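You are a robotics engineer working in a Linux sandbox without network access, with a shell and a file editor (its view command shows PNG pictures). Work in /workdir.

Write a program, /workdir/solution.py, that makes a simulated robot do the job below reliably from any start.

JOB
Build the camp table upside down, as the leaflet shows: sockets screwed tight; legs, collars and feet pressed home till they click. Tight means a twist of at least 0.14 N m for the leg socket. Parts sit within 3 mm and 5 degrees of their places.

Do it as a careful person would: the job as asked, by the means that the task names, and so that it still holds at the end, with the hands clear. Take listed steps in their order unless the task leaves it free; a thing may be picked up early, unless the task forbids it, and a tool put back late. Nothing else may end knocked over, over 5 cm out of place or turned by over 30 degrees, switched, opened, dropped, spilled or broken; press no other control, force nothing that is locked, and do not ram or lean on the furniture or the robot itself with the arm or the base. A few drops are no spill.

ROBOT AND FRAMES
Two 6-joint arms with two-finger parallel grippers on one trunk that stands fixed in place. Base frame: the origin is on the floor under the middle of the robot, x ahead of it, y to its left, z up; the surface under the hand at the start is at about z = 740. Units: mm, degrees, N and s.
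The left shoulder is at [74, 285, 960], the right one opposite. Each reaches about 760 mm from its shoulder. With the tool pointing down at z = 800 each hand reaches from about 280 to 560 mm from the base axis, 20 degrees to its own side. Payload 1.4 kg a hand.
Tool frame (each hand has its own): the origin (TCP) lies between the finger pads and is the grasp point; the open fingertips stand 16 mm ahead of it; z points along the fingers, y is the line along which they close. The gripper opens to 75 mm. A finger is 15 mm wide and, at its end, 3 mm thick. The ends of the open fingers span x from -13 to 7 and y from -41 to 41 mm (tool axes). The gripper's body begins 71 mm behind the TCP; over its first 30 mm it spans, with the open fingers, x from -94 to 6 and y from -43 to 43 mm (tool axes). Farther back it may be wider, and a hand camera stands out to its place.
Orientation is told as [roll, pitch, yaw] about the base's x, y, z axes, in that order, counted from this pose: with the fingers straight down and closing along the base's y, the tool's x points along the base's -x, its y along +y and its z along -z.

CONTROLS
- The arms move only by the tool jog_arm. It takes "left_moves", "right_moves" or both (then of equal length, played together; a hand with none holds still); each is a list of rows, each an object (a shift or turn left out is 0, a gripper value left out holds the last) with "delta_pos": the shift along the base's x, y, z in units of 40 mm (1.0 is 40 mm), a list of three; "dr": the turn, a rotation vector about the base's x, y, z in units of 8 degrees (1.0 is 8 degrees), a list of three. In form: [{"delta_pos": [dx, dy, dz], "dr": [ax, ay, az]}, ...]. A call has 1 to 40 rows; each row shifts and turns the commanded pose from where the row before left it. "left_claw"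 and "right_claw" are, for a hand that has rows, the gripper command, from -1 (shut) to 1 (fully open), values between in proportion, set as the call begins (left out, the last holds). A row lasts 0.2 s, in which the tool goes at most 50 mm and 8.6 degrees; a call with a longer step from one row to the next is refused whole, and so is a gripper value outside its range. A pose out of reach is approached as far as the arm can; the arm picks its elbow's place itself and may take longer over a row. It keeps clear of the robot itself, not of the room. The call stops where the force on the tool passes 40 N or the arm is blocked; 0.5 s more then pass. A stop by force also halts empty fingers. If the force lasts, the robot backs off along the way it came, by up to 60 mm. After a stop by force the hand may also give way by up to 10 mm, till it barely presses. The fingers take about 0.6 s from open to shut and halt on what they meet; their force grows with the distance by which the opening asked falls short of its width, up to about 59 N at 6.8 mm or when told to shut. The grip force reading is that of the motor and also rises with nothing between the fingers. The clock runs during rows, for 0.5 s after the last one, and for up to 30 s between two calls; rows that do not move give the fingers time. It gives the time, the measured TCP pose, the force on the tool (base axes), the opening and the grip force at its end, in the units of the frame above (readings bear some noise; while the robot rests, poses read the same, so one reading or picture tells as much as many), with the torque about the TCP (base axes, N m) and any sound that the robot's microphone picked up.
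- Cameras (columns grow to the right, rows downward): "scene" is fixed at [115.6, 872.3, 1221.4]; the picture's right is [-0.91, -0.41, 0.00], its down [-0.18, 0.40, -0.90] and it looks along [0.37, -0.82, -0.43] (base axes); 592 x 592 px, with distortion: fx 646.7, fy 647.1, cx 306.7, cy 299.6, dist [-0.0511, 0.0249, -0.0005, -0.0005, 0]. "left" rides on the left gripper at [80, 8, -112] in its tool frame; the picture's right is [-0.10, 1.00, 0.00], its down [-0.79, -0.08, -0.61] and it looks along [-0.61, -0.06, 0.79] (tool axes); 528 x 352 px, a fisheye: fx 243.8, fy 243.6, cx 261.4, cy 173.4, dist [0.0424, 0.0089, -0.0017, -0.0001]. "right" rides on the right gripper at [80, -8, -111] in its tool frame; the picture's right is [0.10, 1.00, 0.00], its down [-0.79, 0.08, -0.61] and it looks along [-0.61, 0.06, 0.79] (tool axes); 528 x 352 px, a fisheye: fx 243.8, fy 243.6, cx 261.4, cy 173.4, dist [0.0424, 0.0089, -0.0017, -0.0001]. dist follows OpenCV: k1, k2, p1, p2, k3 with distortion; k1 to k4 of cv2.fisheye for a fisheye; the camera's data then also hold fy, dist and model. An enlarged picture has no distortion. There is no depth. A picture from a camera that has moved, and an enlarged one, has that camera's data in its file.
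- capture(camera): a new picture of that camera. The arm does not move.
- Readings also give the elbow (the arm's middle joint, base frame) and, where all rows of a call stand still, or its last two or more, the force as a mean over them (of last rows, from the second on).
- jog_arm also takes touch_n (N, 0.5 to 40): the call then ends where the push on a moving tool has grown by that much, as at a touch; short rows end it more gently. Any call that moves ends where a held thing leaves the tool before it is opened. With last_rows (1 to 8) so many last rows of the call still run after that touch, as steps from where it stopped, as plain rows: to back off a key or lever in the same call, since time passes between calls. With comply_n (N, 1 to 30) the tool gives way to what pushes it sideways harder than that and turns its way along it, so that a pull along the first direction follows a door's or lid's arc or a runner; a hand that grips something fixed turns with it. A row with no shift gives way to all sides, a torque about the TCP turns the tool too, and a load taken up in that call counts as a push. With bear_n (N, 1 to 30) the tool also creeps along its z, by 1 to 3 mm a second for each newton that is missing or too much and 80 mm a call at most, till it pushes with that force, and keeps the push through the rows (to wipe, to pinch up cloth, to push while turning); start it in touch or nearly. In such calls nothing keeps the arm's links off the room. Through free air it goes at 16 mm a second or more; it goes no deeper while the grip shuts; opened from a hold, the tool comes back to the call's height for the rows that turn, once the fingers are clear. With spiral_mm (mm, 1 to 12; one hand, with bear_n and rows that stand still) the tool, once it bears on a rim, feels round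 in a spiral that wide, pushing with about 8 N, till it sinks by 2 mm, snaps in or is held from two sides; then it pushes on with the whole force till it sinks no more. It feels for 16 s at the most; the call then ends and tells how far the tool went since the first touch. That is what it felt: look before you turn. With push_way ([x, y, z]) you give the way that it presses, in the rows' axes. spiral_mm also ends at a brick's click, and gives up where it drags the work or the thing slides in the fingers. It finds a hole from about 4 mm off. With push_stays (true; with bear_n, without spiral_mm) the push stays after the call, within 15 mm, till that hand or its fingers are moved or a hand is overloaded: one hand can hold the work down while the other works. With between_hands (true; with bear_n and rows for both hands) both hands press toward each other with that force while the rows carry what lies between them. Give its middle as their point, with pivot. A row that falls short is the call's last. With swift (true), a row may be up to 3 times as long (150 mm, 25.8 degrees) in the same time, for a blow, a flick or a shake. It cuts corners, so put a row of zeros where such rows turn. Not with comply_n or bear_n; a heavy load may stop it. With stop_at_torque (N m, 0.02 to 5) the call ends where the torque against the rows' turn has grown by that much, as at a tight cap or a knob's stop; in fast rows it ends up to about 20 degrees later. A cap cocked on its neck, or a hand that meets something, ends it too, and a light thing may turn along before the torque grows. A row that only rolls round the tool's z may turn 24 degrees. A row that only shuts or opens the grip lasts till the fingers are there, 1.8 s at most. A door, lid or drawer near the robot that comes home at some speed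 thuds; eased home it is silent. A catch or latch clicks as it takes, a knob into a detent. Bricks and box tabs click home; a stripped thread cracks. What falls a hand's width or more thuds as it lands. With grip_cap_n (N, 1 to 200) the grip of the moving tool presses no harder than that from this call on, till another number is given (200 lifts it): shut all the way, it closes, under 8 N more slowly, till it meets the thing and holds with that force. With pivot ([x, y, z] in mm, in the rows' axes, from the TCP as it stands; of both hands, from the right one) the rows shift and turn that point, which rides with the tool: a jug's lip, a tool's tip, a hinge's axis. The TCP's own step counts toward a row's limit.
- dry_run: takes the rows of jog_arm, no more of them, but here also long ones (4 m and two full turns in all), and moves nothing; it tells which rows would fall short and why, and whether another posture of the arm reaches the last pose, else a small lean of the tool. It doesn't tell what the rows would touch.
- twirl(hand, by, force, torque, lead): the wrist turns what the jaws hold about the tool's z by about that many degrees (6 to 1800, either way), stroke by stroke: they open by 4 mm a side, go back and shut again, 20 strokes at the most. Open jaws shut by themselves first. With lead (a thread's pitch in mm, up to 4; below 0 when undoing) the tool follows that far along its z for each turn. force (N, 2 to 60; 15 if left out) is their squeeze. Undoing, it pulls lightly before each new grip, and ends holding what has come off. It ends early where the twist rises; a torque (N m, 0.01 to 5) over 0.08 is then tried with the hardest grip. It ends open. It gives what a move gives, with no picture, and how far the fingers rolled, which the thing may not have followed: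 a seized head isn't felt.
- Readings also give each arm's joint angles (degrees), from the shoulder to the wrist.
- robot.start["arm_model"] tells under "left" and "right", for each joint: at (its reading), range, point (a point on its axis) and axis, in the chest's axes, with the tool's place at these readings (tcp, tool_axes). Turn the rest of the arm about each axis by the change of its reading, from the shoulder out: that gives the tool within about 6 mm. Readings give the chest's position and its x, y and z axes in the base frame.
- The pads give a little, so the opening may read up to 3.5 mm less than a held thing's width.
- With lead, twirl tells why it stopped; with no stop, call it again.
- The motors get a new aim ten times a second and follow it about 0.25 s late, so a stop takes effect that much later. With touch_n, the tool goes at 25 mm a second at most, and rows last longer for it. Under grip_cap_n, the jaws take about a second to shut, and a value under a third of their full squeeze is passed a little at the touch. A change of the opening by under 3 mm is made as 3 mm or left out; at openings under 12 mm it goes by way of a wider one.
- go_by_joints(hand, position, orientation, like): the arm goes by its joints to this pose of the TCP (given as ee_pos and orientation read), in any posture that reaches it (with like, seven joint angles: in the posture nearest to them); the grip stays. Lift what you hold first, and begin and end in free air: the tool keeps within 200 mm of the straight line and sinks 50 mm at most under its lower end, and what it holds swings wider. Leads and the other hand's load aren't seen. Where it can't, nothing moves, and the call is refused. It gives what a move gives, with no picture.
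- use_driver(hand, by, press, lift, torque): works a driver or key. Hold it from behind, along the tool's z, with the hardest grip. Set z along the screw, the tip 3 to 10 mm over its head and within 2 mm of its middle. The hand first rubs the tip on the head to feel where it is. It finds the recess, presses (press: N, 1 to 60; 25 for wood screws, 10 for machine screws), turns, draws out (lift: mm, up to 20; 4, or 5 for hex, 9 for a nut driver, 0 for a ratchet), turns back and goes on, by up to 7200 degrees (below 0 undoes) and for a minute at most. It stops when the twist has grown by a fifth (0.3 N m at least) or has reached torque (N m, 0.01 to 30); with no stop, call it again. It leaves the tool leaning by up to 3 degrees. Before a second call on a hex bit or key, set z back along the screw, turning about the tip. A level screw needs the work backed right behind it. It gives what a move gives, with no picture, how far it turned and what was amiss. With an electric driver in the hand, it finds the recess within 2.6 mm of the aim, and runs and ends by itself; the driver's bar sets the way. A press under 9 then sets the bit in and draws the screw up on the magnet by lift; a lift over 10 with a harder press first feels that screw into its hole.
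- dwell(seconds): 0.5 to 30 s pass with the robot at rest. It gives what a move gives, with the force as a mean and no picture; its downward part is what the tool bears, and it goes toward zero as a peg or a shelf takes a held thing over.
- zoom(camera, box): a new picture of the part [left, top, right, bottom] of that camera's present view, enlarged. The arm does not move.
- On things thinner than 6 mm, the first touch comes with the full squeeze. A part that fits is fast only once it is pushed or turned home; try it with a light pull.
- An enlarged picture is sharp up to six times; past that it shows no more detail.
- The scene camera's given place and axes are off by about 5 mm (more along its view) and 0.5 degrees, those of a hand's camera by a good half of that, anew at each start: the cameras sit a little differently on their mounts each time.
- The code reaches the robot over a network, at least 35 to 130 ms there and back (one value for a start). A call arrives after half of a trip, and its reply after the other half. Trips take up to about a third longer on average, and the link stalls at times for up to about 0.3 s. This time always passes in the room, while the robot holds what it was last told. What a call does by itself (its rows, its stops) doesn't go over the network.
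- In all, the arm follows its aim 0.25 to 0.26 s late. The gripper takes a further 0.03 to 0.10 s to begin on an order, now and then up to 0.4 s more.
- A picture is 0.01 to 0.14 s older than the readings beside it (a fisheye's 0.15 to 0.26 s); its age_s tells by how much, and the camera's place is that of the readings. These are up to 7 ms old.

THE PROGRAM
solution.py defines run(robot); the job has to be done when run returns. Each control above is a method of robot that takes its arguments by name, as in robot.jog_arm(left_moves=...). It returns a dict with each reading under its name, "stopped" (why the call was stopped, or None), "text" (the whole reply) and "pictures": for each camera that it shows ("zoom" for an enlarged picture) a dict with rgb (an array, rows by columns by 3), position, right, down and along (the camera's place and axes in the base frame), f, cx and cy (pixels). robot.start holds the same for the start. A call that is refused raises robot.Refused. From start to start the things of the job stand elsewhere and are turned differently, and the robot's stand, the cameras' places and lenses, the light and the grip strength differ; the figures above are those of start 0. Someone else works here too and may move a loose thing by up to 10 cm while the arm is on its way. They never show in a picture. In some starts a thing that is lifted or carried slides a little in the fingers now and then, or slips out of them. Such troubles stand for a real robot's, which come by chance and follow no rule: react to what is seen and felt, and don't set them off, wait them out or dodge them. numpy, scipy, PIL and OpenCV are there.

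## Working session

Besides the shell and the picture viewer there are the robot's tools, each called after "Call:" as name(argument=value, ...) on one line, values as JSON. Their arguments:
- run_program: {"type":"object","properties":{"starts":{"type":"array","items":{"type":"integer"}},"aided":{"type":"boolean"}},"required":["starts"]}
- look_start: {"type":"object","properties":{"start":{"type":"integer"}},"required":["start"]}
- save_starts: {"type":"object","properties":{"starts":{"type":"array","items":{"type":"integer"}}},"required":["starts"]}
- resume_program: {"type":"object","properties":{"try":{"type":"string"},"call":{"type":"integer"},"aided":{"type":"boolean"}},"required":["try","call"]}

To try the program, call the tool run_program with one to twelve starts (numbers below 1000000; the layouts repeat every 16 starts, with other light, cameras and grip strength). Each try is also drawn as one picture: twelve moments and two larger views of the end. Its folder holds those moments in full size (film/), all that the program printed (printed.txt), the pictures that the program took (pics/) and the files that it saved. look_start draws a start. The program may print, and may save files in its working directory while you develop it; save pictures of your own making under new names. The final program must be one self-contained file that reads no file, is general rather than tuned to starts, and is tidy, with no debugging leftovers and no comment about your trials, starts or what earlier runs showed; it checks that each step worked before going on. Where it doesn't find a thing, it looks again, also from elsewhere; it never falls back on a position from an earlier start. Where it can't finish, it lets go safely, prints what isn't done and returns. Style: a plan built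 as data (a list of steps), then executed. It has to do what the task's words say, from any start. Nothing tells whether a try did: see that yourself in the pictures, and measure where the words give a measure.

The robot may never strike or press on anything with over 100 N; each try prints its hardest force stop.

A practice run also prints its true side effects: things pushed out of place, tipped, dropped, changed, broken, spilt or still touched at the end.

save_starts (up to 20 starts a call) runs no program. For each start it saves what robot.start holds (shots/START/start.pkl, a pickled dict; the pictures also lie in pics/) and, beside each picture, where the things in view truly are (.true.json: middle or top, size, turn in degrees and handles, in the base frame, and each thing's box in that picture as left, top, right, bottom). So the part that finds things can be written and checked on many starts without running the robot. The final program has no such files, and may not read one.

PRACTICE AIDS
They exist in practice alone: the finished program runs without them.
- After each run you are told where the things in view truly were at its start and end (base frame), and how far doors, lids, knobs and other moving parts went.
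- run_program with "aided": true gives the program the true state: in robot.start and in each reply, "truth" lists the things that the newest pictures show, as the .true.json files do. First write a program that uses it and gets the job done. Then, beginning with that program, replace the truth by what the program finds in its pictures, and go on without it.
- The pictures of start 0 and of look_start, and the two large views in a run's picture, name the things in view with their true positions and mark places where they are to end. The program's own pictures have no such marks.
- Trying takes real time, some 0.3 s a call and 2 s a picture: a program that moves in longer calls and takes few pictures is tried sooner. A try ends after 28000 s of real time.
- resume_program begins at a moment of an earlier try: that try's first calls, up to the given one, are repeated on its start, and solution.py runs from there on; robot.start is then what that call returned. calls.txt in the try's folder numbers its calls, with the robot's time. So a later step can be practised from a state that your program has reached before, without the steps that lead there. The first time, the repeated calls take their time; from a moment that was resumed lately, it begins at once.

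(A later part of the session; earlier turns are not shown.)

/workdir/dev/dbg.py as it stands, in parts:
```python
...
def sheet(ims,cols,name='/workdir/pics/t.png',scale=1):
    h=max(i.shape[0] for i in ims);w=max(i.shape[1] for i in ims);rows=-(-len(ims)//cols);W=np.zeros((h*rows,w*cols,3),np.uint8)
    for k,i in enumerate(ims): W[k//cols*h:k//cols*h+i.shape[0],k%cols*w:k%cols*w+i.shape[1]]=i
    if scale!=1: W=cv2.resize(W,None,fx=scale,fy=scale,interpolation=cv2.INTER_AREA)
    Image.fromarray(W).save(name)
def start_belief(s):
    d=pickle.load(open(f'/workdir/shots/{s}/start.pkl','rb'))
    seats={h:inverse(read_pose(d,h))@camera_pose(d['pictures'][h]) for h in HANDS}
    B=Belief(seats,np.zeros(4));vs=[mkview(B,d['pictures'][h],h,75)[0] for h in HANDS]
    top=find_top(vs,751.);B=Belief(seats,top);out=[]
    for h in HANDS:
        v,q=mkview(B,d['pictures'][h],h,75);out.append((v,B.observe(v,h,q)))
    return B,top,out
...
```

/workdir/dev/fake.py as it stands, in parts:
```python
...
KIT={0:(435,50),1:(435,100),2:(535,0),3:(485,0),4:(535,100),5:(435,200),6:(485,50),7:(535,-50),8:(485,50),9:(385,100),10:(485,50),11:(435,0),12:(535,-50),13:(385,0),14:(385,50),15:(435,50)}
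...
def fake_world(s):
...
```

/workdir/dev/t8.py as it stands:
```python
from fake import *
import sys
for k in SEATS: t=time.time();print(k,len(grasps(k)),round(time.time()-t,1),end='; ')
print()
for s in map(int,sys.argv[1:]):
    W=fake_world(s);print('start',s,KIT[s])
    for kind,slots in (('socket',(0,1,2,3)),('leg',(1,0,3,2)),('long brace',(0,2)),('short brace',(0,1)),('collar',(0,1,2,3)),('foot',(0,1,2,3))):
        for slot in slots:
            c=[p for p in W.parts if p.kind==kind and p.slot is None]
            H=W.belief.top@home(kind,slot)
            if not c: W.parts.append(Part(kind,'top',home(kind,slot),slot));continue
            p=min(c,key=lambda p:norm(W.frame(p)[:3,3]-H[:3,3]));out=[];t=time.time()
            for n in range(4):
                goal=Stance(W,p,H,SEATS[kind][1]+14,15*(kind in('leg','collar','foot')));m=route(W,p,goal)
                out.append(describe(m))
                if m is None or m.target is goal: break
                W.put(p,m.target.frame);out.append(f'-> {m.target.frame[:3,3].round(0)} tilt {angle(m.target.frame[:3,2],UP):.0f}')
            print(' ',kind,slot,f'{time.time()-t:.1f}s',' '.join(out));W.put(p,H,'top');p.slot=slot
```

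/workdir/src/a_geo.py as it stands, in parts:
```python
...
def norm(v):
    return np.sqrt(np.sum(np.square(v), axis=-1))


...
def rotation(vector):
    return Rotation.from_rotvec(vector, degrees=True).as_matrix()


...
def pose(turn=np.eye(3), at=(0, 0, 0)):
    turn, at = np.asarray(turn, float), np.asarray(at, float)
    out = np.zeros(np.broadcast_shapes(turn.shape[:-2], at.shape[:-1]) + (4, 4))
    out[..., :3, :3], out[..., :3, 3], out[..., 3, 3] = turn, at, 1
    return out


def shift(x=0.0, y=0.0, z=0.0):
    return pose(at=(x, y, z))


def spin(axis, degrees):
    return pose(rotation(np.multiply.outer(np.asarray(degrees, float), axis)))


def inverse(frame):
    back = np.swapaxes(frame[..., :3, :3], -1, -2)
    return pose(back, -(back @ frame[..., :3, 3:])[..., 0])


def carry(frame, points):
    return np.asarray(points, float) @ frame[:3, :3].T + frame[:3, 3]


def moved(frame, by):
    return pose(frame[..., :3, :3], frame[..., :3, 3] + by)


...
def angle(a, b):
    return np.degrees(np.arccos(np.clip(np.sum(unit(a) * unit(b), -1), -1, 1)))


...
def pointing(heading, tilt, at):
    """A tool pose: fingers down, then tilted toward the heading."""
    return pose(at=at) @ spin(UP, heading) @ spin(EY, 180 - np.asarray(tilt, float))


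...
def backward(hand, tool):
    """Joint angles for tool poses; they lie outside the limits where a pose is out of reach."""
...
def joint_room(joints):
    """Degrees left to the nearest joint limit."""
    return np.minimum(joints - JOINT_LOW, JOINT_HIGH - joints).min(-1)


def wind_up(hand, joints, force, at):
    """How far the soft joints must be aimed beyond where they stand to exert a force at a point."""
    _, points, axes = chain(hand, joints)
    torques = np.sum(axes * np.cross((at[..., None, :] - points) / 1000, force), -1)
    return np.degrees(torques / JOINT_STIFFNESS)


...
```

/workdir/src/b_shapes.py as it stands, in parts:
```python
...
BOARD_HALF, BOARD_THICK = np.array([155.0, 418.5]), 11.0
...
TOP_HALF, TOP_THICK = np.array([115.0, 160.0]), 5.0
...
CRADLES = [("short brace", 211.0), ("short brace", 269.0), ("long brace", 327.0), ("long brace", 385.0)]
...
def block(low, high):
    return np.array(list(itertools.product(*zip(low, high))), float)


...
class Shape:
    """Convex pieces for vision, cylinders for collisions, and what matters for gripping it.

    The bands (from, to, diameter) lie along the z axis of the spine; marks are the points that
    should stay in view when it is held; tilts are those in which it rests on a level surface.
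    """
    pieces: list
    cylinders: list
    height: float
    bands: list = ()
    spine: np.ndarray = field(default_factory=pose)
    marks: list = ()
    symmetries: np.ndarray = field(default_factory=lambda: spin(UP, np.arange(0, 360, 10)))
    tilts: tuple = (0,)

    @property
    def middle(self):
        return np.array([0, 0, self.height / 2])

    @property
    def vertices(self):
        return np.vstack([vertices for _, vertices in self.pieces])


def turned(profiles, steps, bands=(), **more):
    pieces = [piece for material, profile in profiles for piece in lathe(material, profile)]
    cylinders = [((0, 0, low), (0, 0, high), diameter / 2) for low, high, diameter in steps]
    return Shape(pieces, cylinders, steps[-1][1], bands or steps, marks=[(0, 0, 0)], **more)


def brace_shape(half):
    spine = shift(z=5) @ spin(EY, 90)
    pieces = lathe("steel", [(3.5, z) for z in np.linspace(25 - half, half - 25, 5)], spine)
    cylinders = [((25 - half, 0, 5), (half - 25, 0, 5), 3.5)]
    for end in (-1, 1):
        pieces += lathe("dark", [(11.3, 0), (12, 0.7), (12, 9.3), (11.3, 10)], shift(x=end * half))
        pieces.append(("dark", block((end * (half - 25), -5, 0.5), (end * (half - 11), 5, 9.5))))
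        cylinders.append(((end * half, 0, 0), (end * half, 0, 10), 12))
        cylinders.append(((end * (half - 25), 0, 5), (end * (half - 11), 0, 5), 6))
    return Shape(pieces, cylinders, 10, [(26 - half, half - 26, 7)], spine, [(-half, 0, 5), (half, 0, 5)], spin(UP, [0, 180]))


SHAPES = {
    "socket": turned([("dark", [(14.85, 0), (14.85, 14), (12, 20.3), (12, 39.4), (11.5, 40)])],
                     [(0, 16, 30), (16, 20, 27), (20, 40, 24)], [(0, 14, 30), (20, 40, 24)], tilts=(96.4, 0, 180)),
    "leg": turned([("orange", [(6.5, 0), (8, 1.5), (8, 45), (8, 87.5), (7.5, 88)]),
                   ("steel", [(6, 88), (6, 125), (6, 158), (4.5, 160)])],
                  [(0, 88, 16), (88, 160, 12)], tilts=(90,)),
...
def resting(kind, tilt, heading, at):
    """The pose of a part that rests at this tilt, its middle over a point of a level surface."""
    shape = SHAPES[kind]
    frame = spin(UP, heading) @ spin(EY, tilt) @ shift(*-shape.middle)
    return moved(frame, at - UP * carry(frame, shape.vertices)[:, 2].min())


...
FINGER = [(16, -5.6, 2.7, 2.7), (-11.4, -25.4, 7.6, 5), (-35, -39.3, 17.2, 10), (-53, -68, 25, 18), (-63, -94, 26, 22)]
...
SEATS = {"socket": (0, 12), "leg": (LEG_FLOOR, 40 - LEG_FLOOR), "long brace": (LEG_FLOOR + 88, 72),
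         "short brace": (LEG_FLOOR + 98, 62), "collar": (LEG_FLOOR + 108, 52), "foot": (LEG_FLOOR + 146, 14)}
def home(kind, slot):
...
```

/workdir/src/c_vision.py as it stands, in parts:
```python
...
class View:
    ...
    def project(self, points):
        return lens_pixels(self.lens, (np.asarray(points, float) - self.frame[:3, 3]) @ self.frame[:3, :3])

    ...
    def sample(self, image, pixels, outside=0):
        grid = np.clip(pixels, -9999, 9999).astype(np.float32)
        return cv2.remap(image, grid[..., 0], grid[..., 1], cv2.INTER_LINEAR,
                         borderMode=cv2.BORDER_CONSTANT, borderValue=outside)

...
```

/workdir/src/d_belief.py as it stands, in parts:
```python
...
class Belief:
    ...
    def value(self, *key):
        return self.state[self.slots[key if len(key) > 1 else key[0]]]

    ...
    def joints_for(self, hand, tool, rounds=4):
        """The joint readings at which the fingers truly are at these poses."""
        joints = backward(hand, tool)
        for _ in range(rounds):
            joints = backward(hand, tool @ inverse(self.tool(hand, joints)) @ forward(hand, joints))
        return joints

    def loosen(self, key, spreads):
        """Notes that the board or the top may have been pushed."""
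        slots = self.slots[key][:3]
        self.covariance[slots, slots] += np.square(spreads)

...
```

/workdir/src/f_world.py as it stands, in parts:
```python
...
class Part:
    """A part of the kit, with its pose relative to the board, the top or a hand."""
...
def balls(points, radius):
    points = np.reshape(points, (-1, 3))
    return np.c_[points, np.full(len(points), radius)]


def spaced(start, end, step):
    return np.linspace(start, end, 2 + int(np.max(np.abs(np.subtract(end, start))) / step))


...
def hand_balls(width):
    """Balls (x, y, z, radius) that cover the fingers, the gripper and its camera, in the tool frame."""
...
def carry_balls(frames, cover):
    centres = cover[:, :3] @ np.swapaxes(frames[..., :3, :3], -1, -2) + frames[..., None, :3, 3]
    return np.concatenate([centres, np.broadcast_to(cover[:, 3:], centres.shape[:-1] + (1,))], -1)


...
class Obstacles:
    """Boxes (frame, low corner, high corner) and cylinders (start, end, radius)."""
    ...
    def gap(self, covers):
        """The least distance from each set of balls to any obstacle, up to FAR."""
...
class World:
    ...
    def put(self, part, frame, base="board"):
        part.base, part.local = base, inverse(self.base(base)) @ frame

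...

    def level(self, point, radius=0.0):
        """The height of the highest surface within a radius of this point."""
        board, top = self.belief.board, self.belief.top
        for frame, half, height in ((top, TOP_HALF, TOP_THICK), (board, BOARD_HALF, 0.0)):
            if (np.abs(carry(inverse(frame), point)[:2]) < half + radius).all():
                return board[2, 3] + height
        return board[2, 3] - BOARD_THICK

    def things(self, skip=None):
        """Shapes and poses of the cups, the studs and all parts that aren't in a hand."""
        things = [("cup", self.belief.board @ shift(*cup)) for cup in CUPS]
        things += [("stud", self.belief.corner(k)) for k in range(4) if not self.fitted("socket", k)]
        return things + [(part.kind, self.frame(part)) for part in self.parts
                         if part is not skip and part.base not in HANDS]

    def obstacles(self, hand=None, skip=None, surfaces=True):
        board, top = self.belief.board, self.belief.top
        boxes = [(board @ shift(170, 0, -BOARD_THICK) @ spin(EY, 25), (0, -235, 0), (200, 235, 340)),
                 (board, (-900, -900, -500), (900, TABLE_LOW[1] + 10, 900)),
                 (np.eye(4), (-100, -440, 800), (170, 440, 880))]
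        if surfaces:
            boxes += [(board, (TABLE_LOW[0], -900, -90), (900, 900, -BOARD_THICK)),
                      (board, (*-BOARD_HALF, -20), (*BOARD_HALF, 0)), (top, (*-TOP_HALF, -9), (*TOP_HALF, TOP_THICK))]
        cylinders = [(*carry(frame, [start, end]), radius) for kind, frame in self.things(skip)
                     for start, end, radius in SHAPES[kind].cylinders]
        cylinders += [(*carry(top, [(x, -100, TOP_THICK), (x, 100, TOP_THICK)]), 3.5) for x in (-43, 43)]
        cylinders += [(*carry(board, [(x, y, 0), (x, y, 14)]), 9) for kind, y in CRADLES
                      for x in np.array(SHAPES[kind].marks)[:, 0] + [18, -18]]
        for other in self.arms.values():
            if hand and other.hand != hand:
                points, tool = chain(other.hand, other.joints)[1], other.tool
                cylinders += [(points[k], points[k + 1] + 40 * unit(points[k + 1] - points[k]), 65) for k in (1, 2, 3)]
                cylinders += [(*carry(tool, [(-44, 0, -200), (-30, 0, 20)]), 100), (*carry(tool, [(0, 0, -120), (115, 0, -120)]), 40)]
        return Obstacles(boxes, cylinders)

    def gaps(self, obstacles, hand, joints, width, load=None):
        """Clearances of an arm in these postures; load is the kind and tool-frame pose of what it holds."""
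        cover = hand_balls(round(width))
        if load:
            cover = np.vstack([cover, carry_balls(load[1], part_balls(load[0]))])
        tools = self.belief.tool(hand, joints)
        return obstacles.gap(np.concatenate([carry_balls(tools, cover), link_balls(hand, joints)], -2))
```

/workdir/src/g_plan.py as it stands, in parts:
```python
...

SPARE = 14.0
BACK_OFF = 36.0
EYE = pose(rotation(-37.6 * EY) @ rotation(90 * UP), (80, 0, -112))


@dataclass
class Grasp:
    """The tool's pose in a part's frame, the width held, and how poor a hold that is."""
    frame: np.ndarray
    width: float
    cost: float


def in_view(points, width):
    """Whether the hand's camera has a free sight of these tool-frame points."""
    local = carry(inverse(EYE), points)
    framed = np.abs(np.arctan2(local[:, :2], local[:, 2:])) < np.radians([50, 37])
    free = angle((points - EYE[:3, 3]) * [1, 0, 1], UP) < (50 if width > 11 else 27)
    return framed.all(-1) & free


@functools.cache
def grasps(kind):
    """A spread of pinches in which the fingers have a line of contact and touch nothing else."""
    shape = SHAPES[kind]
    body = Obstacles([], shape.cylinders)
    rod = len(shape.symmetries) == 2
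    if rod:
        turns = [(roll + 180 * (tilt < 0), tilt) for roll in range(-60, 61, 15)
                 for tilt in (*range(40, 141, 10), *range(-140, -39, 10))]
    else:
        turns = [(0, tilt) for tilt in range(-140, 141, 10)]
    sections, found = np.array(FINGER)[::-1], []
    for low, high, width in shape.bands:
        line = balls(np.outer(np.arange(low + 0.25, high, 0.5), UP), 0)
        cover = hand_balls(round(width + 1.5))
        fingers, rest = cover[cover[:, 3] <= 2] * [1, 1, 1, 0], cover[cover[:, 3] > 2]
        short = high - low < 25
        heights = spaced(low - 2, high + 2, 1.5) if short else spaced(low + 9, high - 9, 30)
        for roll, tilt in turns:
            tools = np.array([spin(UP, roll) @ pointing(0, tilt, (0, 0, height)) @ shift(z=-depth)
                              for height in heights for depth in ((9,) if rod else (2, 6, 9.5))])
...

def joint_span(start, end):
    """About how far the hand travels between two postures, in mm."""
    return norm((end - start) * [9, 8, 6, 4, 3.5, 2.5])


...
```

```bash
cd /workdir; python - <<'E'
p='src/g_plan.py';s=open(p).read()
a=s.index("SPARE = 14.0");b=s.index("def joint_span")
s=s[:a]+'''BACK_OFF = 36.0
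EYE = pose(rotation(-37.6 * EY) @ rotation(90 * UP), (80, 0, -112))


@dataclass
class Grasp:
    """The tool's pose in a part's frame, the width held, the opening to come with, and how poor a hold it is."""
    frame: np.ndarray
    width: float
    opening: float
    cost: float


def in_view(points, width):
    """Whether the hand's camera has a free sight of these tool-frame points."""
    local = carry(inverse(EYE), points)
    framed = np.abs(np.arctan2(local[:, :2], local[:, 2:])) < np.radians([50, 37])
    free = angle((points - EYE[:3, 3]) * [1, 0, 1], UP) < (50 if width > 11 else 27)
    return framed.all(-1) & free


def rod_grasps(shape):
    low, high, width = shape.bands[0]
    found = []
    for turn, roll, tilt, along in itertools.product((0, 180), range(-45, 46, 15), range(-45, 46, 15),
                                                     np.linspace(low + 16, high - 16, 5)):
        steep = abs(roll) > 15
        tool = shift(along, 0, 5) @ spin(EX, roll) @ pointing(turn, tilt, (0, 0, 0)) @ shift(z=-9 - 2 * steep - abs(tilt) / 30)
        found.append(Grasp(tool, width, width + (7 if steep else 14), 0.3 + abs(along) / 120 + abs(roll) / 60 + abs(tilt) / 150))
    return found


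@functools.cache
def grasps(kind):
    """A spread of pinches in which the fingers have a line of contact and touch nothing else."""
    shape = SHAPES[kind]
    if shape.rod:
        return rod_grasps(shape)
    body, sections, found = Obstacles([], shape.cylinders), np.array(FINGER)[::-1], []
    for (low, high, width), tilt in itertools.product(shape.bands, range(-140, 141, 10)):
        line = balls(np.outer(np.arange(low + 0.25, high, 0.5), UP), 0)
        cover = hand_balls(round(width + 1.5))
        fingers, rest = cover[cover[:, 3] <= 2] * [1, 1, 1, 0], cover[cover[:, 3] > 2]
        short = high - low < 25
        heights = spaced(low - 2, high + 2, 1) if short else spaced(low + 9, high - 9, 25)
        tools = np.array([pointing(0, tilt, (0, 0, height)) @ shift(z=-depth) for height in heights for depth in (2, 6, 9.5)])
        x, _, z = np.moveaxis(carry_balls(inverse(tools), line)[..., :3], -1, 0)
        inside = np.minimum(np.minimum(16 - z, 7 - x), 0.8 * (x - np.interp(z, sections[:, 0], sections[:, 1])))
        contact = np.minimum(np.sum(np.clip((inside - 1) / 3, 0, 1) * (z > -25), -1) / 2, 14)
        placed = carry_balls(tools, fingers)
        fine = (contact > 3.4) & (body.gap(placed) > 0) & (body.gap(carry_balls(tools, rest)) > 3)
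        if abs(tilt) < 70:
            fine &= placed[..., 2].min(-1) > 2.4
        tips = (tools @ shift(z=16))[:, :3, 3]
        merit = np.where(fine, contact + 0.02 * (tips[:, 2] - 5 * np.abs(tips[:, 0])), -np.inf)
        for _ in range(4):
            k = merit.argmax()
            if np.isfinite(merit[k]):
                unseen = 1 - in_view(carry(inverse(tools[k]), shape.marks), width).max()
                found.append(Grasp(tools[k], width, width + 14, 4 / contact[k] + 1.5 * unseen))
                merit[norm(tips - tips[k]) < (2.9 if short else 12)] = -np.inf
    return found


def strain(joints, least=3.0):
    room = joint_room(joints)
    return np.where(room > least, np.maximum(0, 1 - room / 18), np.inf) + np.abs(joints[..., 4:] - [90, 0]).sum(-1) / 300


class Stance:
    """A pose of a part, and what each way of coming and going there costs each hand.

    The costs, by grasp and symmetry, begin as hopeful guesses and are checked on demand.
    """

    def __init__(self, world, part, frame, rise, force=0.0, choices=None):
        self.world, self.part, self.frame, self.rise, self.force = world, part, frame, rise, force
        self.grasps = choices or grasps(part.kind)
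        self.tools = frame @ SHAPES[part.kind].symmetries @ np.array([grasp.frame for grasp in self.grasps])[:, None]
        self.openings = np.array([grasp.opening for grasp in self.grasps])
        heights = self.tools[..., 2, :] @ np.array([(7, 0, 16, 1), (-5.6, 0, 16, 1), (-94, 0, -63, 1), (87, 0, -120, 1)]).T
        sideways = np.abs(self.tools[..., 2, 1])
        tips = heights[..., :2].min(-1) - sideways * (self.openings[:, None] / 2 + 2.7)
        body = np.minimum(heights[..., 2] - 43 * sideways, heights[..., 3] - 23) + BOARD_THICK
        above = np.minimum(tips, body) > world.level(carry(frame, SHAPES[part.kind].middle), -20) + 1.5
        self.costs, self.checked, self.obstacles = {}, {}, {}
        for hand in HANDS:
            self.costs[hand], self.checked[hand] = np.full(above.shape, np.inf), np.zeros(above.shape, bool)
            guess = world.belief.guess_joints(hand, np.array([self.tools[above], moved(self.tools[above], rise * UP)]))
            self.costs[hand][above] = strain(guess, -3).max(0)

    def check(self, hand, indices):
        """Checks the most hopeful symmetries of these grasps for reach and clearance, also on the way up and back."""
        costs, world = self.costs[hand], self.world
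        best = np.argsort(costs[indices], axis=1)[:, :3]
        rows, columns = np.repeat(indices, best.shape[1]), best.ravel()
        fresh = np.isfinite(costs[rows, columns]) & ~self.checked[hand][rows, columns]
        rows, columns = rows[fresh], columns[fresh]
        if not len(rows):
            return
        if hand not in self.obstacles:
            self.obstacles[hand] = world.obstacles(hand, self.part)
        tools = self.tools[rows, columns]
        ways = [moved(tools, share * self.rise * UP) for share in (0, 0.5, 1)] + [tools @ shift(z=-share * BACK_OFF) for share in (0.5, 1)]
        joints = world.belief.joints_for(hand, np.array(ways), 2)
        pressed = joints[0] + wind_up(hand, joints[0], -self.force * UP, tools[:, :3, 3])
        found = strain(joints).max(0) + np.where(joint_room(pressed) > 0, norm(pressed - joints[0]) / 20, 3)
        least = np.full(len(rows), np.inf)
        for posture, opening in itertools.product(joints, set(self.openings[rows])):
            alive = np.isfinite(found) & (least > 1.5) & (self.openings[rows] == opening)
            if alive.any():
                least[alive] = np.minimum(least[alive], world.gaps(self.obstacles[hand], hand, posture[alive], opening))
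        found += 0.5 * np.maximum(0, 1 - least / 10) + 1.0 * np.maximum(0, 1 - least / 4)
        costs[rows, columns] = np.where(least > 1.5, found, np.inf)
        self.checked[hand][rows, columns] = True

    def known(self, hand):
        return np.where(self.checked[hand], self.costs[hand], np.inf)


@dataclass
class Move:
    hand: str
    grasp: Grasp
    pick: np.ndarray
    target: Stance
    cost: float


def best_move(start, end, limit=np.inf):
    """The cheapest single grip, or nearly, that takes a part from one stance to another."""
    best, own = None, np.array([grasp.cost for grasp in start.grasps])
    while True:
        for hand in HANDS:
            costs = own + start.known(hand).min(1) + end.known(hand).min(1)
            k = costs.argmin()
            if costs[k] < limit:
                limit = costs[k]
                best = Move(hand, start.grasps[k], start.tools[k, start.known(hand)[k].argmin()], end, limit)
        hopes = {hand: own + start.costs[hand].min(1) + end.costs[hand].min(1) for hand in HANDS}
        hand = min(HANDS, key=lambda hand: hopes[hand].min())
        indices = np.argsort(hopes[hand])[:6]
        indices = indices[hopes[hand][indices] < limit - 0.3]
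        if not len(indices):
            return best
        start.check(hand, indices)
        end.check(hand, indices)


def free_spots(world, part, near, count, heading=0):
    """Level places with room around them for a part, best first and well apart."""
    shape, board = SHAPES[part.kind], world.belief.board
    length = 2 * shape.marks[-1][0] if shape.rod else shape.height if shape.height > 50 else 0
    reach = 20 if length else shape.height / 2 + 12
    offsets = spaced(-length / 2, length / 2, 25)[:, None] * (rotation(heading * UP) @ EX)
    spots = carry(board, [(x, y, 0) for x in range(-130, 131, 13) for y in range(-520, 400, 13)])
    ends = spots[:, None] + offsets[[0, len(offsets) // 2, -1]]
    spots[:, 2] = world.level(ends, reach + 4).max(1)
    spots = spots[spots[:, 2] == world.level(ends, -reach - 4).min(1)]
    obstacles = world.obstacles(skip=part, surfaces=False)
    room = obstacles.gap(balls(spots[:, None] + offsets + 12 * UP, reach).reshape(len(spots), -1, 4))
    wide = obstacles.gap(balls(spots + 90 * UP, 60)[:, None])
    costs = np.where(room > 4, norm(spots - near) / 200 - room / 25 - wide / 50, np.inf)
    chosen = []
    while len(chosen) < count and np.isfinite(costs).any():
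        chosen.append(spots[costs.argmin()])
        costs[norm(spots - chosen[-1]) < 70] = np.inf
    return chosen


def stages(world, part, near, choices=None):
    """Stances in which a part can be set down to be gripped anew."""
    shape, frames = SHAPES[part.kind], []
    if shape.rod:
        frames = [world.belief.board @ shift(0, y, 7) for kind, y in CRADLES if kind == part.kind]
        frames = [frame for frame in frames if all(norm(world.frame(other)[:3, 3] - frame[:3, 3]) > 20 for other in world.parts)]
        frames += [resting(part.kind, 0, heading, spot) for heading in (0, 90, 45, 135)
                   for spot in free_spots(world, part, near, 3, heading)]
    elif part.kind == "leg":
        frames = [resting(part.kind, 90, heading + turn, spot) for heading in range(0, 180, 30)
                  for spot in free_spots(world, part, near, 1, heading) for turn in (0, 180)]
    else:
        spots = free_spots(world, part, near, 6)
        frames = [resting(part.kind, 0, 0, spot) for spot in spots]
        frames += [resting(part.kind, shape.tilts[1], heading, spot) for spot in spots[:2] for heading in range(0, 360, 45)]
    for frame in frames:
        yield Stance(world, part, frame, 30, choices=choices)


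def route(world, part, goals, regrip=1.2):
    """The first move of the cheapest way to take a part to one of its goals, with up to two stops.

    The goals are (stance, extra cost) pairs.
    """
    def finish(stance, limit):
        found = None
        for goal, extra in goals:
            move = best_move(stance, goal, limit - extra)
            if move:
                move.cost += extra
                found, limit = move, move.cost
        return found

    start = Stance(world, part, world.frame(part), 40)
    best, stops = finish(start, np.inf), []
    limit = best.cost if best else np.inf
    for stop in stages(world, part, (start.frame[:3, 3] + goals[0][0].frame[:3, 3]) / 2) if limit > 4 else ():
        stops.append(stop)
        first = best_move(start, stop, limit - regrip - 0.5)
        second = first and finish(stop, limit - regrip - first.cost)
        if second:
            best, limit = first, first.cost + second.cost + regrip
        if limit < 4.5:
            break
    if best is None:
        lasts = [stop for stop in stops if finish(stop, 5)][:3]
        firsts = sorted(filter(None, (best_move(start, stop) for stop in stops)), key=lambda move: move.cost)
        best = next((first for first in firsts if any(best_move(first.target, last, 5) for last in lasts)), None)
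    return best


'''+s[b:]
open(p,'w').write(s)
p='src/f_world.py';s=open(p).read()
a=s.index("    def level");b=s.index("    def things")
s=s[:a]+'''    def level(self, points, radius=0.0):
        """The height of the highest surface within a radius of each point."""
        board, top = self.belief.board, self.belief.top
        on_top, on_board = ((np.abs(carry(inverse(frame), points)[..., :2]) < half + radius).all(-1)
                            for frame, half in ((top, TOP_HALF), (board, BOARD_HALF)))
        return board[2, 3] + np.where(on_top, TOP_THICK, np.where(on_board, 0, -BOARD_THICK))

'''+s[b:]
open(p,'w').write(s)
p='src/d_belief.py';s=open(p).read()
s=s.replace('''    def loosen(''','''    def guess_joints(self, hand, tool):
        """The same within a few degrees, but quickly."""
        return backward(hand, tool) - self.value(hand, "offset")

    def loosen(''')
open(p,'w').write(s)
p='src/b_shapes.py';s=open(p).read()
s=s.replace("tilts=(96.4, 0, 180)","tilts=(0, 96.4, 180)").replace("    spine: np.ndarray = field(default_factory=pose)\n","")
s=s.replace("[(26 - half, half - 26, 7)], spine,","[(26 - half, half - 26, 7)],")
s=s.replace('''    spine = shift(z=5) @ spin(EY, 90)
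''','').replace("half - 25, 5)], spine)","half - 25, 5)], shift(z=5) @ spin(EY, 90))")
s=s.replace('''    @property
    def middle''','''    @property
    def rod(self):
        return len(self.marks) == 2

    @property
    def middle''').replace("lie along the z axis of the spine; marks","lie along z, or along x for a rod; marks")
open(p,'w').write(s)
p='dev/t8.py';s=open(p).read()
s=s.replace("goal=Stance(W,p,H,SEATS[kind][1]+14,15*(kind in('leg','collar','foot')));m=route(W,p,goal)","goals=[(Stance(W,p,moved(H,up*UP),SEATS[kind][1]+14-up,15*(kind in('leg','collar','foot'))),up/25) for up in ((0,20,40) if 'brace' in kind else (0,))];m=route(W,p,goals)")
s=s.replace("if m is None or m.target is goal: break","if m is None: break\n                if any(m.target is g for g,_ in goals): out.append(f'up{m.target.frame[2,3]-H[2,3]:.0f}');break")
open(p,'w').write(s)
E
cd dev; timeout 550 python t8.py 0 7
```

```text
socket 182 1.0; leg 178 0.2; long brace 490 0.0; short brace 490 0.0; collar 75 0.2; foot 108 0.2; 
start 0 (435, 50)
  socket 0 0.1s r cost 3.0 picktilt 46 graspang 50 at [ 7.  0. 39.] w24 up0
  socket 1 1.1s r cost 0.9 picktilt 6 graspang 90 at [-10.   0.   6.] w30 -> [449. -42. 772.] tilt 96 l cost 2.3 picktilt 46 graspang 50 at [ 7.  0. 39.] w24 up0
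  socket 2 0.9s r cost 1.3 picktilt 24 graspang 120 at [-8.  0.  2.] w30 -> [ 383. -282.  767.] tilt 96 r cost 1.4 picktilt 36 graspang 60 at [-8.  0. 35.] w24 up0
  leg 1 0.6s l cost 1.1 picktilt 50 graspang 50 at [-7.  0. 85.] w16 up0
  leg 0 0.4s r cost 0.7 picktilt 20 graspang 20 at [ -3.   0. 106.] w12 up0
  leg 3 0.3s r cost 0.8 picktilt 30 graspang 30 at [ -5.   0. 123.] w12 up0
  leg 2 0.1s r cost 0.6 picktilt 20 graspang 20 at [ -3.   0. 106.] w12 up0
  long brace 0 0.1s l cost 1.8 picktilt 30 graspang 30 at [-0. -5. 15.] w7 up0
  long brace 2 0.1s l cost 1.0 picktilt 15 graspang 15 at [-2.  0. 14.] w7 up0
  short brace 0 0.3s l cost 2.0 picktilt 30 graspang 30 at [-22.   5.  15.] w7 up0
  short brace 1 0.1s l cost 0.8 picktilt 15 graspang 15 at [-2.  0. 14.] w7 up0
  collar 0 0.4s r cost 2.2 picktilt 30 graspang 30 at [-5.  0. 20.] w22 up0
  collar 1 3.0s r cost 2.0 picktilt 0 graspang 0 at [-0.  0. 19.] w22 -> [ 318. -171.  751.] tilt 0 l cost 2.4 picktilt 50 graspang 50 at [-7.  0. 18.] w22 up0
  collar 2 0.7s r cost 1.8 picktilt 10 graspang 10 at [-2.  0. 20.] w22 up0
  foot 0 0.6s r cost 1.2 picktilt 30 graspang 30 at [-3.  0. 29.] w23 up0
  foot 1 2.3s r cost 0.6 picktilt 0 graspang 0 at [-0.  0. 28.] w23 -> [ 487. -171.  751.] tilt 0 r cost 1.1 picktilt 20 graspang 20 at [-3.  0. 27.] w23 -> [435.  11. 756.] tilt 0 l cost 1.2 picktilt 20 graspang 20 at [-1.  0. 25.] w23 up0
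  foot 2 0.3s r cost 1.0 picktilt 20 graspang 20 at [-3.  0. 27.] w23 up0
start 7 (535, -50)
  socket 0 0.1s r cost 0.3 picktilt 30 graspang 30 at [-5.  0. 39.] w24 up0
  socket 1 1.3s r cost 1.6 picktilt 26 graspang 70 at [-9.  0.  8.] w30 -> [ 549. -181.  772.] tilt 96 l cost 2.2 picktilt 46 graspang 50 at [ 7.  0. 39.] w24 up0
  socket 2 0.6s r cost 1.4 picktilt 11 graspang 100 at [-9.  0.  5.] w30 -> [ 496. -343.  767.] tilt 96 r cost 0.9 picktilt 36 graspang 60 at [-8.  0. 35.] w24 up0
  leg 1 0.4s r cost 1.2 picktilt 60 graspang 60 at [-8.  0. 60.] w16 up0
  leg 0 0.5s r cost 0.9 picktilt 40 graspang 40 at [-6.  0. 86.] w16 up0
  leg 3 0.4s r cost 0.9 picktilt 40 graspang 40 at [-6.  0. 86.] w16 up0
  leg 2 0.5s r cost 0.9 picktilt 40 graspang 40 at [-6.  0. 86.] w16 up0
  long brace 0 0.0s l cost 3.6 picktilt 45 graspang 45 at [88.  8. 13.] w7 up0
  long brace 2 0.1s l cost 1.7 picktilt 30 graspang 30 at [-49.   0.  14.] w7 up0
  short brace 0 0.1s NONE
  short brace 1 0.1s l cost 1.2 picktilt 30 graspang 30 at [-5.  0. 14.] w7 up0
  collar 0 0.2s r cost 2.4 picktilt 40 graspang 40 at [-6.  0. 19.] w22 up0
  collar 1 8.0s r cost 1.8 picktilt 30 graspang 30 at [-5.  0. 20.] w22 -> [ 405. -271.  751.] tilt 0 r cost 1.9 picktilt 0 graspang 0 at [-0.  0. 19.] w22 -> [ 405. -271.  751.] tilt 0 r cost 1.9 picktilt 0 graspang 0 at [-0.  0. 19.] w22 -> [ 405. -271.  751.] tilt 0 r cost 1.9 picktilt 0 graspang 0 at [-0.  0. 19.] w22 -> [ 405. -271.  751.] tilt 0
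  collar 2 0.6s r cost 1.9 picktilt 10 graspang 10 at [-2.  0. 20.] w22 up0
  foot 0 0.3s r cost 1.4 picktilt 40 graspang 40 at [-6.  0. 26.] w23 up0
  foot 1 0.8s r cost 1.1 picktilt 20 graspang 20 at [-3.  0. 27.] w23 -> [535. -89. 756.] tilt 0 l cost 1.8 picktilt 50 graspang 50 at [-5.  0. 23.] w23 up0
  foot 2 0.3s r cost 1.0 picktilt 20 graspang 20 at [-3.  0. 27.] w23 up0
```

```bash
cd /workdir; python - <<'E'
p='src/g_plan.py';s=open(p).read()
a=s.index("def rod_grasps");b=s.index("@functools.cache\ndef grasps")
s=s[:a]+'''def rod_grasps(shape):
    """Pinches of a brace's rod, deep ones for a cradle and shallow ones for a level surface."""
    low, high, width = shape.bands[0]
    found = []
    for turn, roll, tilt, floor in itertools.product((0, 180), range(-45, 46, 15), range(-45, 46, 15), (-4.5, 1.7)):
        opening = width + (14 if abs(roll) < 20 and floor < 0 else 7)
        tool = shift(z=5) @ spin(EX, roll) @ pointing(turn, tilt, (0, 0, 0))
        lowest = carry(tool, block((-5.6, -opening / 2 - 2.7, 0), (7, opening / 2 + 2.7, 0)))[:, 2].min()
        reach = min(7.0, (lowest - floor) / -tool[2, 2])
        grip = reach + 6 * math.tan(math.radians(abs(tilt)))
        cost = abs(roll) / 60 + abs(tilt) / 150 + 2 / max(grip, 0.1) + 1.0 * (floor > 0)
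        found += [Grasp(shift(along) @ tool @ shift(z=reach - 16), width, opening, cost + abs(along) / 120)
                  for along in np.linspace(low + 16, high - 16, 5) if grip > 3]
    return found


'''+s[b:]
a=s.index("def stages");b=s.index("def route")
s=s[:a]+'''def stages(world, part, goal, choices=None):
    """Stances in which a part can be set down to be gripped anew."""
    shape, board, top = SHAPES[part.kind], world.belief.board, world.belief.top
    anchors = np.array([(*xy, goal[2]) for xy in ((420, 0), (420, -220), goal[:2], (400, 120))])
    if shape.rod:
        frames = [board @ shift(0, y, 7) for kind, y in CRADLES if kind == part.kind]
        if part.kind == "short brace":
            frames += [top @ shift(0, y, home("long brace", 0)[2, 3] + 8.5) for y in (0, -50, 50)]
        frames += [resting(part.kind, 0, heading, spot) for heading in (0, 90, 45, 135)
                   for spot in free_spots(world, part, anchors, heading)]
    elif part.kind == "leg":
        frames = [resting(part.kind, 90, heading + turn, spot) for heading in range(0, 180, 30)
                  for spot in free_spots(world, part, anchors[:2], heading) for turn in (0, 180)]
    else:
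        spots = free_spots(world, part, np.vstack([anchors] * 3))
        frames = [resting(part.kind, 0, 0, spot) for spot in spots]
        frames += [resting(part.kind, shape.tilts[1], heading, spot) for spot in spots[:2] for heading in range(0, 360, 45)]
    taken = [world.frame(other) for other in world.parts if other.kind == part.kind and other.base not in HANDS]
    for frame in frames:
        if all(norm(other[:3, 3] - frame[:3, 3]) > 20 or angle(other[:3, 2], frame[:3, 2]) > 20 for other in taken):
            yield Stance(world, part, frame, 30, choices=choices)


'''+s[b:]
s=s.replace('''def free_spots(world, part, near, count, heading=0):
    """Level places with room around them for a part, best first and well apart."""''','''def free_spots(world, part, anchors, heading=0):
    """Level places with room around them for a part, one near each anchor and well apart."""''')
a=s.index("    costs = np.where(room > 4");b=s.index("def stages")
s=s[:a]+'''    costs, chosen = np.where(room > 4, -room / 25 - wide / 50, np.inf), []
    for anchor in anchors:
        if np.isfinite(costs).any():
            chosen.append(spots[np.argmin(costs + norm((spots - anchor)[:, :2]) / 150)])
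            costs[norm(spots - chosen[-1]) < 45] = np.inf
    return chosen


'''+s[b:]
s=s.replace("stages(world, part, (start.frame[:3, 3] + goals[0][0].frame[:3, 3]) / 2)","stages(world, part, goals[0][0].frame[:3, 3])")
s=s.replace("unseen = 1 - in_view(carry(inverse(tools[k]), shape.marks), width).max()","unseen = not in_view(carry(inverse(tools[k]), [[0, 0, shape.middle[2] * short]]), width)[0]")
open(p,'w').write(s)
p='src/b_shapes.py';s=open(p).read()
s=s.replace("bands or steps, marks=[(0, 0, 0)], **more)","bands or steps, **more)").replace("[(26 - half, half - 26, 7)], [(-half, 0, 5), (half, 0, 5)], spin","[(26 - half, half - 26, 7)], half, spin")
s=s.replace("    marks: list = ()\n","    rod: float = 0.0\n").replace('''    @property
    def rod(self):
        return len(self.marks) == 2

''','')
a=s.index("    The bands (from");b=s.index('    """\n    pieces: list')
s=s[:a]+'''    The bands (from, to, diameter) lie along z; in a brace, whose eyes lie a rod's length to each
    side, along x. The tilts are those in which it rests on a level surface.
'''+s[b:]
open(p,'w').write(s)
p='src/f_world.py';s=open(p).read()
s=s.replace("np.array(SHAPES[kind].marks)[:, 0] + [18, -18]","(18 - SHAPES[kind].rod, SHAPES[kind].rod - 18)")
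open(p,'w').write(s)
p='src/g_plan.py';s=open(p).read()
s=s.replace("2 * shape.marks[-1][0] if shape.rod else shape.height if shape.height > 50 else 0","2 * shape.rod or shape.height * (part.kind == \"leg\")")
open(p,'w').write(s)
E
cd dev; (timeout 560 python t8.py 0 1 2 3 4 5 6 7 > /tmp/a.txt 2>&1 &  timeout 560 python t8.py 8 9 10 11 12 13 14 15 > /tmp/b.txt 2>&1; wait); cat /tmp/a.txt /tmp/b.txt | grep -E "start|NONE|Error|line|(->.*->)|cost [3-9]" | cut -c1-230; cat /tmp/a.txt /tmp/b.txt | grep -oE " [0-9.]+s " | tr -d s | awk '{s+=$1} END {print s}'
```

```text
start 0 (435, 50)
  socket 0 0.2s r cost 3.0 picktilt 46 graspang 50 at [ 7.  0. 39.] w24 up0
  collar 1 7.4s r cost 1.9 picktilt 0 graspang 0 at [-0.  0. 19.] w22 -> [ 422. -223.  751.] tilt 0 r cost 2.2 picktilt 50 graspang 50 at [-7.  0. 18.] w22 -> [318. 271. 751.] tilt 0 l cost 2.2 picktilt 20 graspang 20 at [-3.  0. 
start 1 (435, 100)
start 2 (535, 0)
  foot 1 1.9s NONE
start 3 (485, 0)
  foot 1 4.1s r cost 0.6 picktilt 10 graspang 10 at [-2.  0. 28.] w23 -> [ 420. -221.  751.] tilt 0 r cost 1.1 picktilt 20 graspang 20 at [-3.  0. 27.] w23 -> [485. -52. 756.] tilt 0 l cost 1.6 picktilt 50 graspang 50 at [-7.  0. 
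start 4 (535, 100)
start 5 (435, 200)
  socket 0 1.9s NONE
start 6 (485, 50)
  collar 1 11.4s r cost 1.9 picktilt 0 graspang 0 at [-0.  0. 19.] w22 -> [ 381. -197.  751.] tilt 0 r cost 1.9 picktilt 0 graspang 0 at [-0.  0. 19.] w22 -> [ 420. -223.  751.] tilt 0 r cost 1.9 picktilt 0 graspang 0 at [-0.  0. 
start 7 (535, -50)
  foot 1 2.2s r cost 0.7 picktilt 20 graspang 20 at [-3.  0. 27.] w23 -> [ 418. -271.  751.] tilt 0 r cost 0.7 picktilt 30 graspang 30 at [-5.  0. 26.] w23 -> [418. 184. 751.] tilt 0 l cost 1.4 picktilt 50 graspang 50 at [-7.  0. 
start 8 (485, 50)
  collar 1 11.0s r cost 1.9 picktilt 0 graspang 0 at [-0.  0. 19.] w22 -> [ 381. -197.  751.] tilt 0 r cost 1.9 picktilt 0 graspang 0 at [-0.  0. 19.] w22 -> [ 420. -223.  751.] tilt 0 r cost 1.9 picktilt 0 graspang 0 at [-0.  0. 
  foot 1 3.0s r cost 0.7 picktilt 40 graspang 40 at [-4.  0. 28.] w23 -> [ 420. -223.  751.] tilt 0 r cost 1.1 picktilt 20 graspang 20 at [-3.  0. 27.] w23 -> [485.  11. 756.] tilt 0 l cost 1.8 picktilt 40 graspang 40 at [-1.  0. 
start 9 (385, 100)
  socket 2 2.3s NONE
  collar 1 0.2s l cost 3.8 picktilt 30 graspang 30 at [ 3.  0. 19.] w22 up0
start 10 (485, 50)
start 11 (435, 0)
  socket 0 1.7s NONE
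start 12 (535, -50)
  socket 0 1.3s NONE
start 13 (385, 0)
start 14 (385, 50)
  socket 2 2.4s NONE
  collar 1 3.4s NONE
start 15 (435, 50)
171.6
```

```bash
cd /workdir; python - <<'E'
p='src/g_plan.py';s=open(p).read()
a=s.index("    def known(self");b=s.index("def free_spots")
s=s[:a]+'''    def hopes(self):
        """Costs by hand, grasp and symmetry; unchecked ones count as a little worse than guessed."""
        return np.array([self.costs[hand] + 0.3 * ~self.checked[hand] for hand in HANDS])


@dataclass
class Move:
    hand: str
    grasp: Grasp
    pick: np.ndarray
    target: Stance


def cheapest_moves(start, stops, goals, limit=np.inf):
    """The cheapest chain of grips from a stance to a goal, by way of any stops, and its cost."""
    nodes = [start, *stops, *goals]
    own = np.array([grasp.cost for grasp in start.grasps]) + REGRIP
    hopes = np.array([node.hopes().min(-1) for node in nodes], np.float32)
    lengths = np.array([(hope + own + hopes).min((1, 2)) for hope in hopes])
    while True:
        graph = np.where(np.isfinite(lengths), lengths, 0)
        graph[-len(goals):] = 0
        costs, before = dijkstra(graph, indices=0, return_predecessors=True)
        path = [len(nodes) - len(goals) + costs[-len(goals):].argmin()]
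        if not costs[path[0]] < limit:
            return [], np.inf
        while path[0]:
            path.insert(0, before[path[0]])
        moves = []
        for i, j in zip(path, path[1:]):
            both = hopes[i] + own + hopes[j]
            h, g = np.unravel_index(both.argmin(), both.shape)
            hand, picks = HANDS[h], {k: nodes[k].hopes()[h, g].argmin() for k in (i, j)}
            if all(nodes[k].checked[hand][g, picks[k]] for k in (i, j)):
                moves.append(Move(hand, start.grasps[g], nodes[i].tools[g, picks[i]], nodes[j]))
                continue
            for k in (i, j):
                nodes[k].check(hand, np.argsort(both[h])[:min(8, np.isfinite(both[h]).sum())])
                hopes[k] = nodes[k].hopes().min(-1)
                lengths[k] = lengths[:, k] = (hopes[k] + own + hopes).min((1, 2))
            break
        else:
            return moves, costs[path[-1]]


'''+s[b:]
a=s.index("def route");b=s.index("def joint_span")
s=s[:a]+'''def route(world, part, goals):
    """The moves that take a part to one of its goals; none if there is no way."""
    start = Stance(world, part, world.frame(part), 30)
    moves, cost = cheapest_moves(start, [], goals)
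    if cost > 4.5:
        longer, _ = cheapest_moves(start, list(stages(world, part, goals[0].frame[:3, 3])), goals, cost - 0.5)
        moves = longer or moves
    return moves


'''+s[b:]
s=s.replace("BACK_OFF = 36.0\n","BACK_OFF = 36.0\nREGRIP = 1.2\n")
s=s.replace('''rise, force=0.0, choices=None):
        self.world, self.part, self.frame, self.rise, self.force = world, part, frame, rise, force
''','''rise, force=0.0, extra=0.0, spare=0.0, choices=None):
        self.world, self.part, self.frame, self.rise = world, part, frame, rise
        self.force, self.extra, self.spare = force, extra, spare
''')
s=s.replace("strain(guess, -3).max(0)","strain(guess, -3).max(0) + extra")
s=s.replace("found = strain(joints).max(0) + np","found = strain(joints, 3 + self.spare).max(0) + self.extra\n        found += np")
s=s.replace("yield Stance(world, part, frame, 30, choices=choices)","yield Stance(world, part, frame, 40, spare=3, choices=choices)")
s=s.replace('''        for posture, opening in itertools.product(joints, set(self.openings[rows])):
            alive = np.isfinite(found) & (least > 1.5) & (self.openings[rows] == opening)
            if alive.any():
                least[alive] = np.minimum(least[alive], world.gaps(self.obstacles[hand], hand, posture[alive], opening))
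''','''        for posture, opening in itertools.product(joints, set(self.openings[rows])):
            alive = np.isfinite(found) & (least > 1.5) & (self.openings[rows] == opening)
            if alive.any():
                gaps = world.gaps(self.obstacles[hand], hand, posture[alive], opening, spare=self.spare)
                least[alive] = np.minimum(least[alive], gaps)
''')
s=s.replace("((420, 0), (420, -220), goal[:2], (400, 120))","((420, 0), (420, -220), goal[:2], (400, 120), (450, 300))").replace("np.vstack([anchors] * 3)","np.vstack([anchors] * 2)")
s=s.replace('''                merit[norm(tips - tips[k]) < (2.9 if short else 12)] = -np.inf
''','''                merit[norm(tips - tips[k]) < (2.9 if short else 12)] = -np.inf
    if kind == "socket":
        found += [Grasp(shift(*shape.middle) @ spin(EX, side) @ pointing(0, 0, (0, 0, 13)), 40, 54, 0.9) for side in (-90, 90)]
''')
open(p,'w').write(s)
p='src/f_world.py';s=open(p).read()
s=s.replace('''width, load=None):
        """Clearances of an arm in these postures; load is the kind and tool-frame pose of what it holds."""
        cover = hand_balls(round(width))
''','''width, load=None, spare=0.0):
        """Clearances of an arm in these postures; load is the kind and tool-frame pose of what it holds."""
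        cover = hand_balls(round(width))
        cover = cover + np.outer(cover[:, 3] > 0, [0, 0, 0, spare])
''')
open(p,'w').write(s)
E
cat > dev/t8.py <<'E'
from fake import *
import sys
def desc(m):
    g=m.grasp.frame;F=m.target.frame
    return f"{m.hand[0]} pt{angle(m.pick[:3,2],-UP):.0f} ga{angle(g[:3,2],-UP):.0f} w{m.grasp.width:.0f} > {F[:3,3].round(0).astype(int).tolist()} t{angle(F[:3,2],UP):.0f};"
for s in map(int,sys.argv[1:]):
    W=fake_world(s);print('start',s,KIT[s])
    for kind,slots in (('socket',(1,3,0,2)),('leg',(1,0,3,2)),('long brace',(0,2)),('short brace',(0,1)),('collar',(1,3,0,2)),('foot',(1,3,0,2))):
        for slot in slots:
            c=[p for p in W.parts if p.kind==kind and p.slot is None]
            H=W.belief.top@home(kind,slot)
            if not c: W.parts.append(Part(kind,'top',home(kind,slot),slot));continue
            p=min(c,key=lambda p:norm(W.frame(p)[:3,3]-H[:3,3]));t=time.time()
            goals=[Stance(W,p,moved(H,up*UP),SEATS[kind][1]+14-up,15*(kind in('leg','collar','foot')),up/25) for up in ((0,20,40) if 'brace' in kind else (0,))]
            ms=route(W,p,goals)
            print(' ',kind,slot,f'{time.time()-t:.1f}s',W.frame(p)[:3,3].round(0),len(ms),' '.join(map(desc,ms)) or 'NONE');W.put(p,H,'top');p.slot=slot
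E
cd dev; (timeout 560 python t8.py 0 1 2 3 4 5 6 7 > /tmp/a.txt 2>&1 &  timeout 560 python t8.py 8 9 10 11 12 13 14 15 > /tmp/b.txt 2>&1; wait); cat /tmp/a.txt /tmp/b.txt | grep -E "start|NONE|Error|line|\] [3-9] " | cut -c1-230; cat /tmp/a.txt /tmp/b.txt | grep -oE " [0-9.]+s " | tr -d s | awk '{s+=$1} END {print s}'
```

```text
start 0 (435, 50)
start 1 (435, 100)
start 2 (535, 0)
  foot 0 0.2s [ 744. -292.  740.] 0 NONE
start 3 (485, 0)
start 4 (535, 100)
start 5 (435, 200)
  socket 3 0.3s [628. -95. 756.] 0 NONE
start 6 (485, 50)
start 7 (535, -50)
start 8 (485, 50)
start 9 (385, 100)
start 10 (485, 50)
start 11 (435, 0)
  socket 0 0.4s [ 630. -288.  756.] 0 NONE
start 12 (535, -50)
  socket 1 0.2s [ 714. -319.  756.] 0 NONE
start 13 (385, 0)
start 14 (385, 50)
  collar 1 0.5s [222.  11. 747.] 0 NONE
start 15 (435, 50)
151.6
```

```bash
cd /workdir/dev; cat > t9.py <<'E'
from fake import *
ims=[]
for s in (0,1,2,3,4,5,6,7,8,9,10,11,12,13,14,15):
    B,top,out=start_belief(s);v=out[1][0]
    xs,ys=np.arange(250,-230,-2.),np.arange(60,-560,-2.)
    G=carry(pose(at=(*KIT[s],751)),np.stack(np.broadcast_arrays(xs[:,None],ys[None],8.),-1))
    px=v.project(G);im=v.sample(v.image,px);im[v.sample(v.hidden,px,1)>0]*=0.3
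    ims.append(np.clip(im*1.3,0,255).astype(np.uint8))
sheet(ims,4)
E
python t9.py
```

```text
(no output)
```

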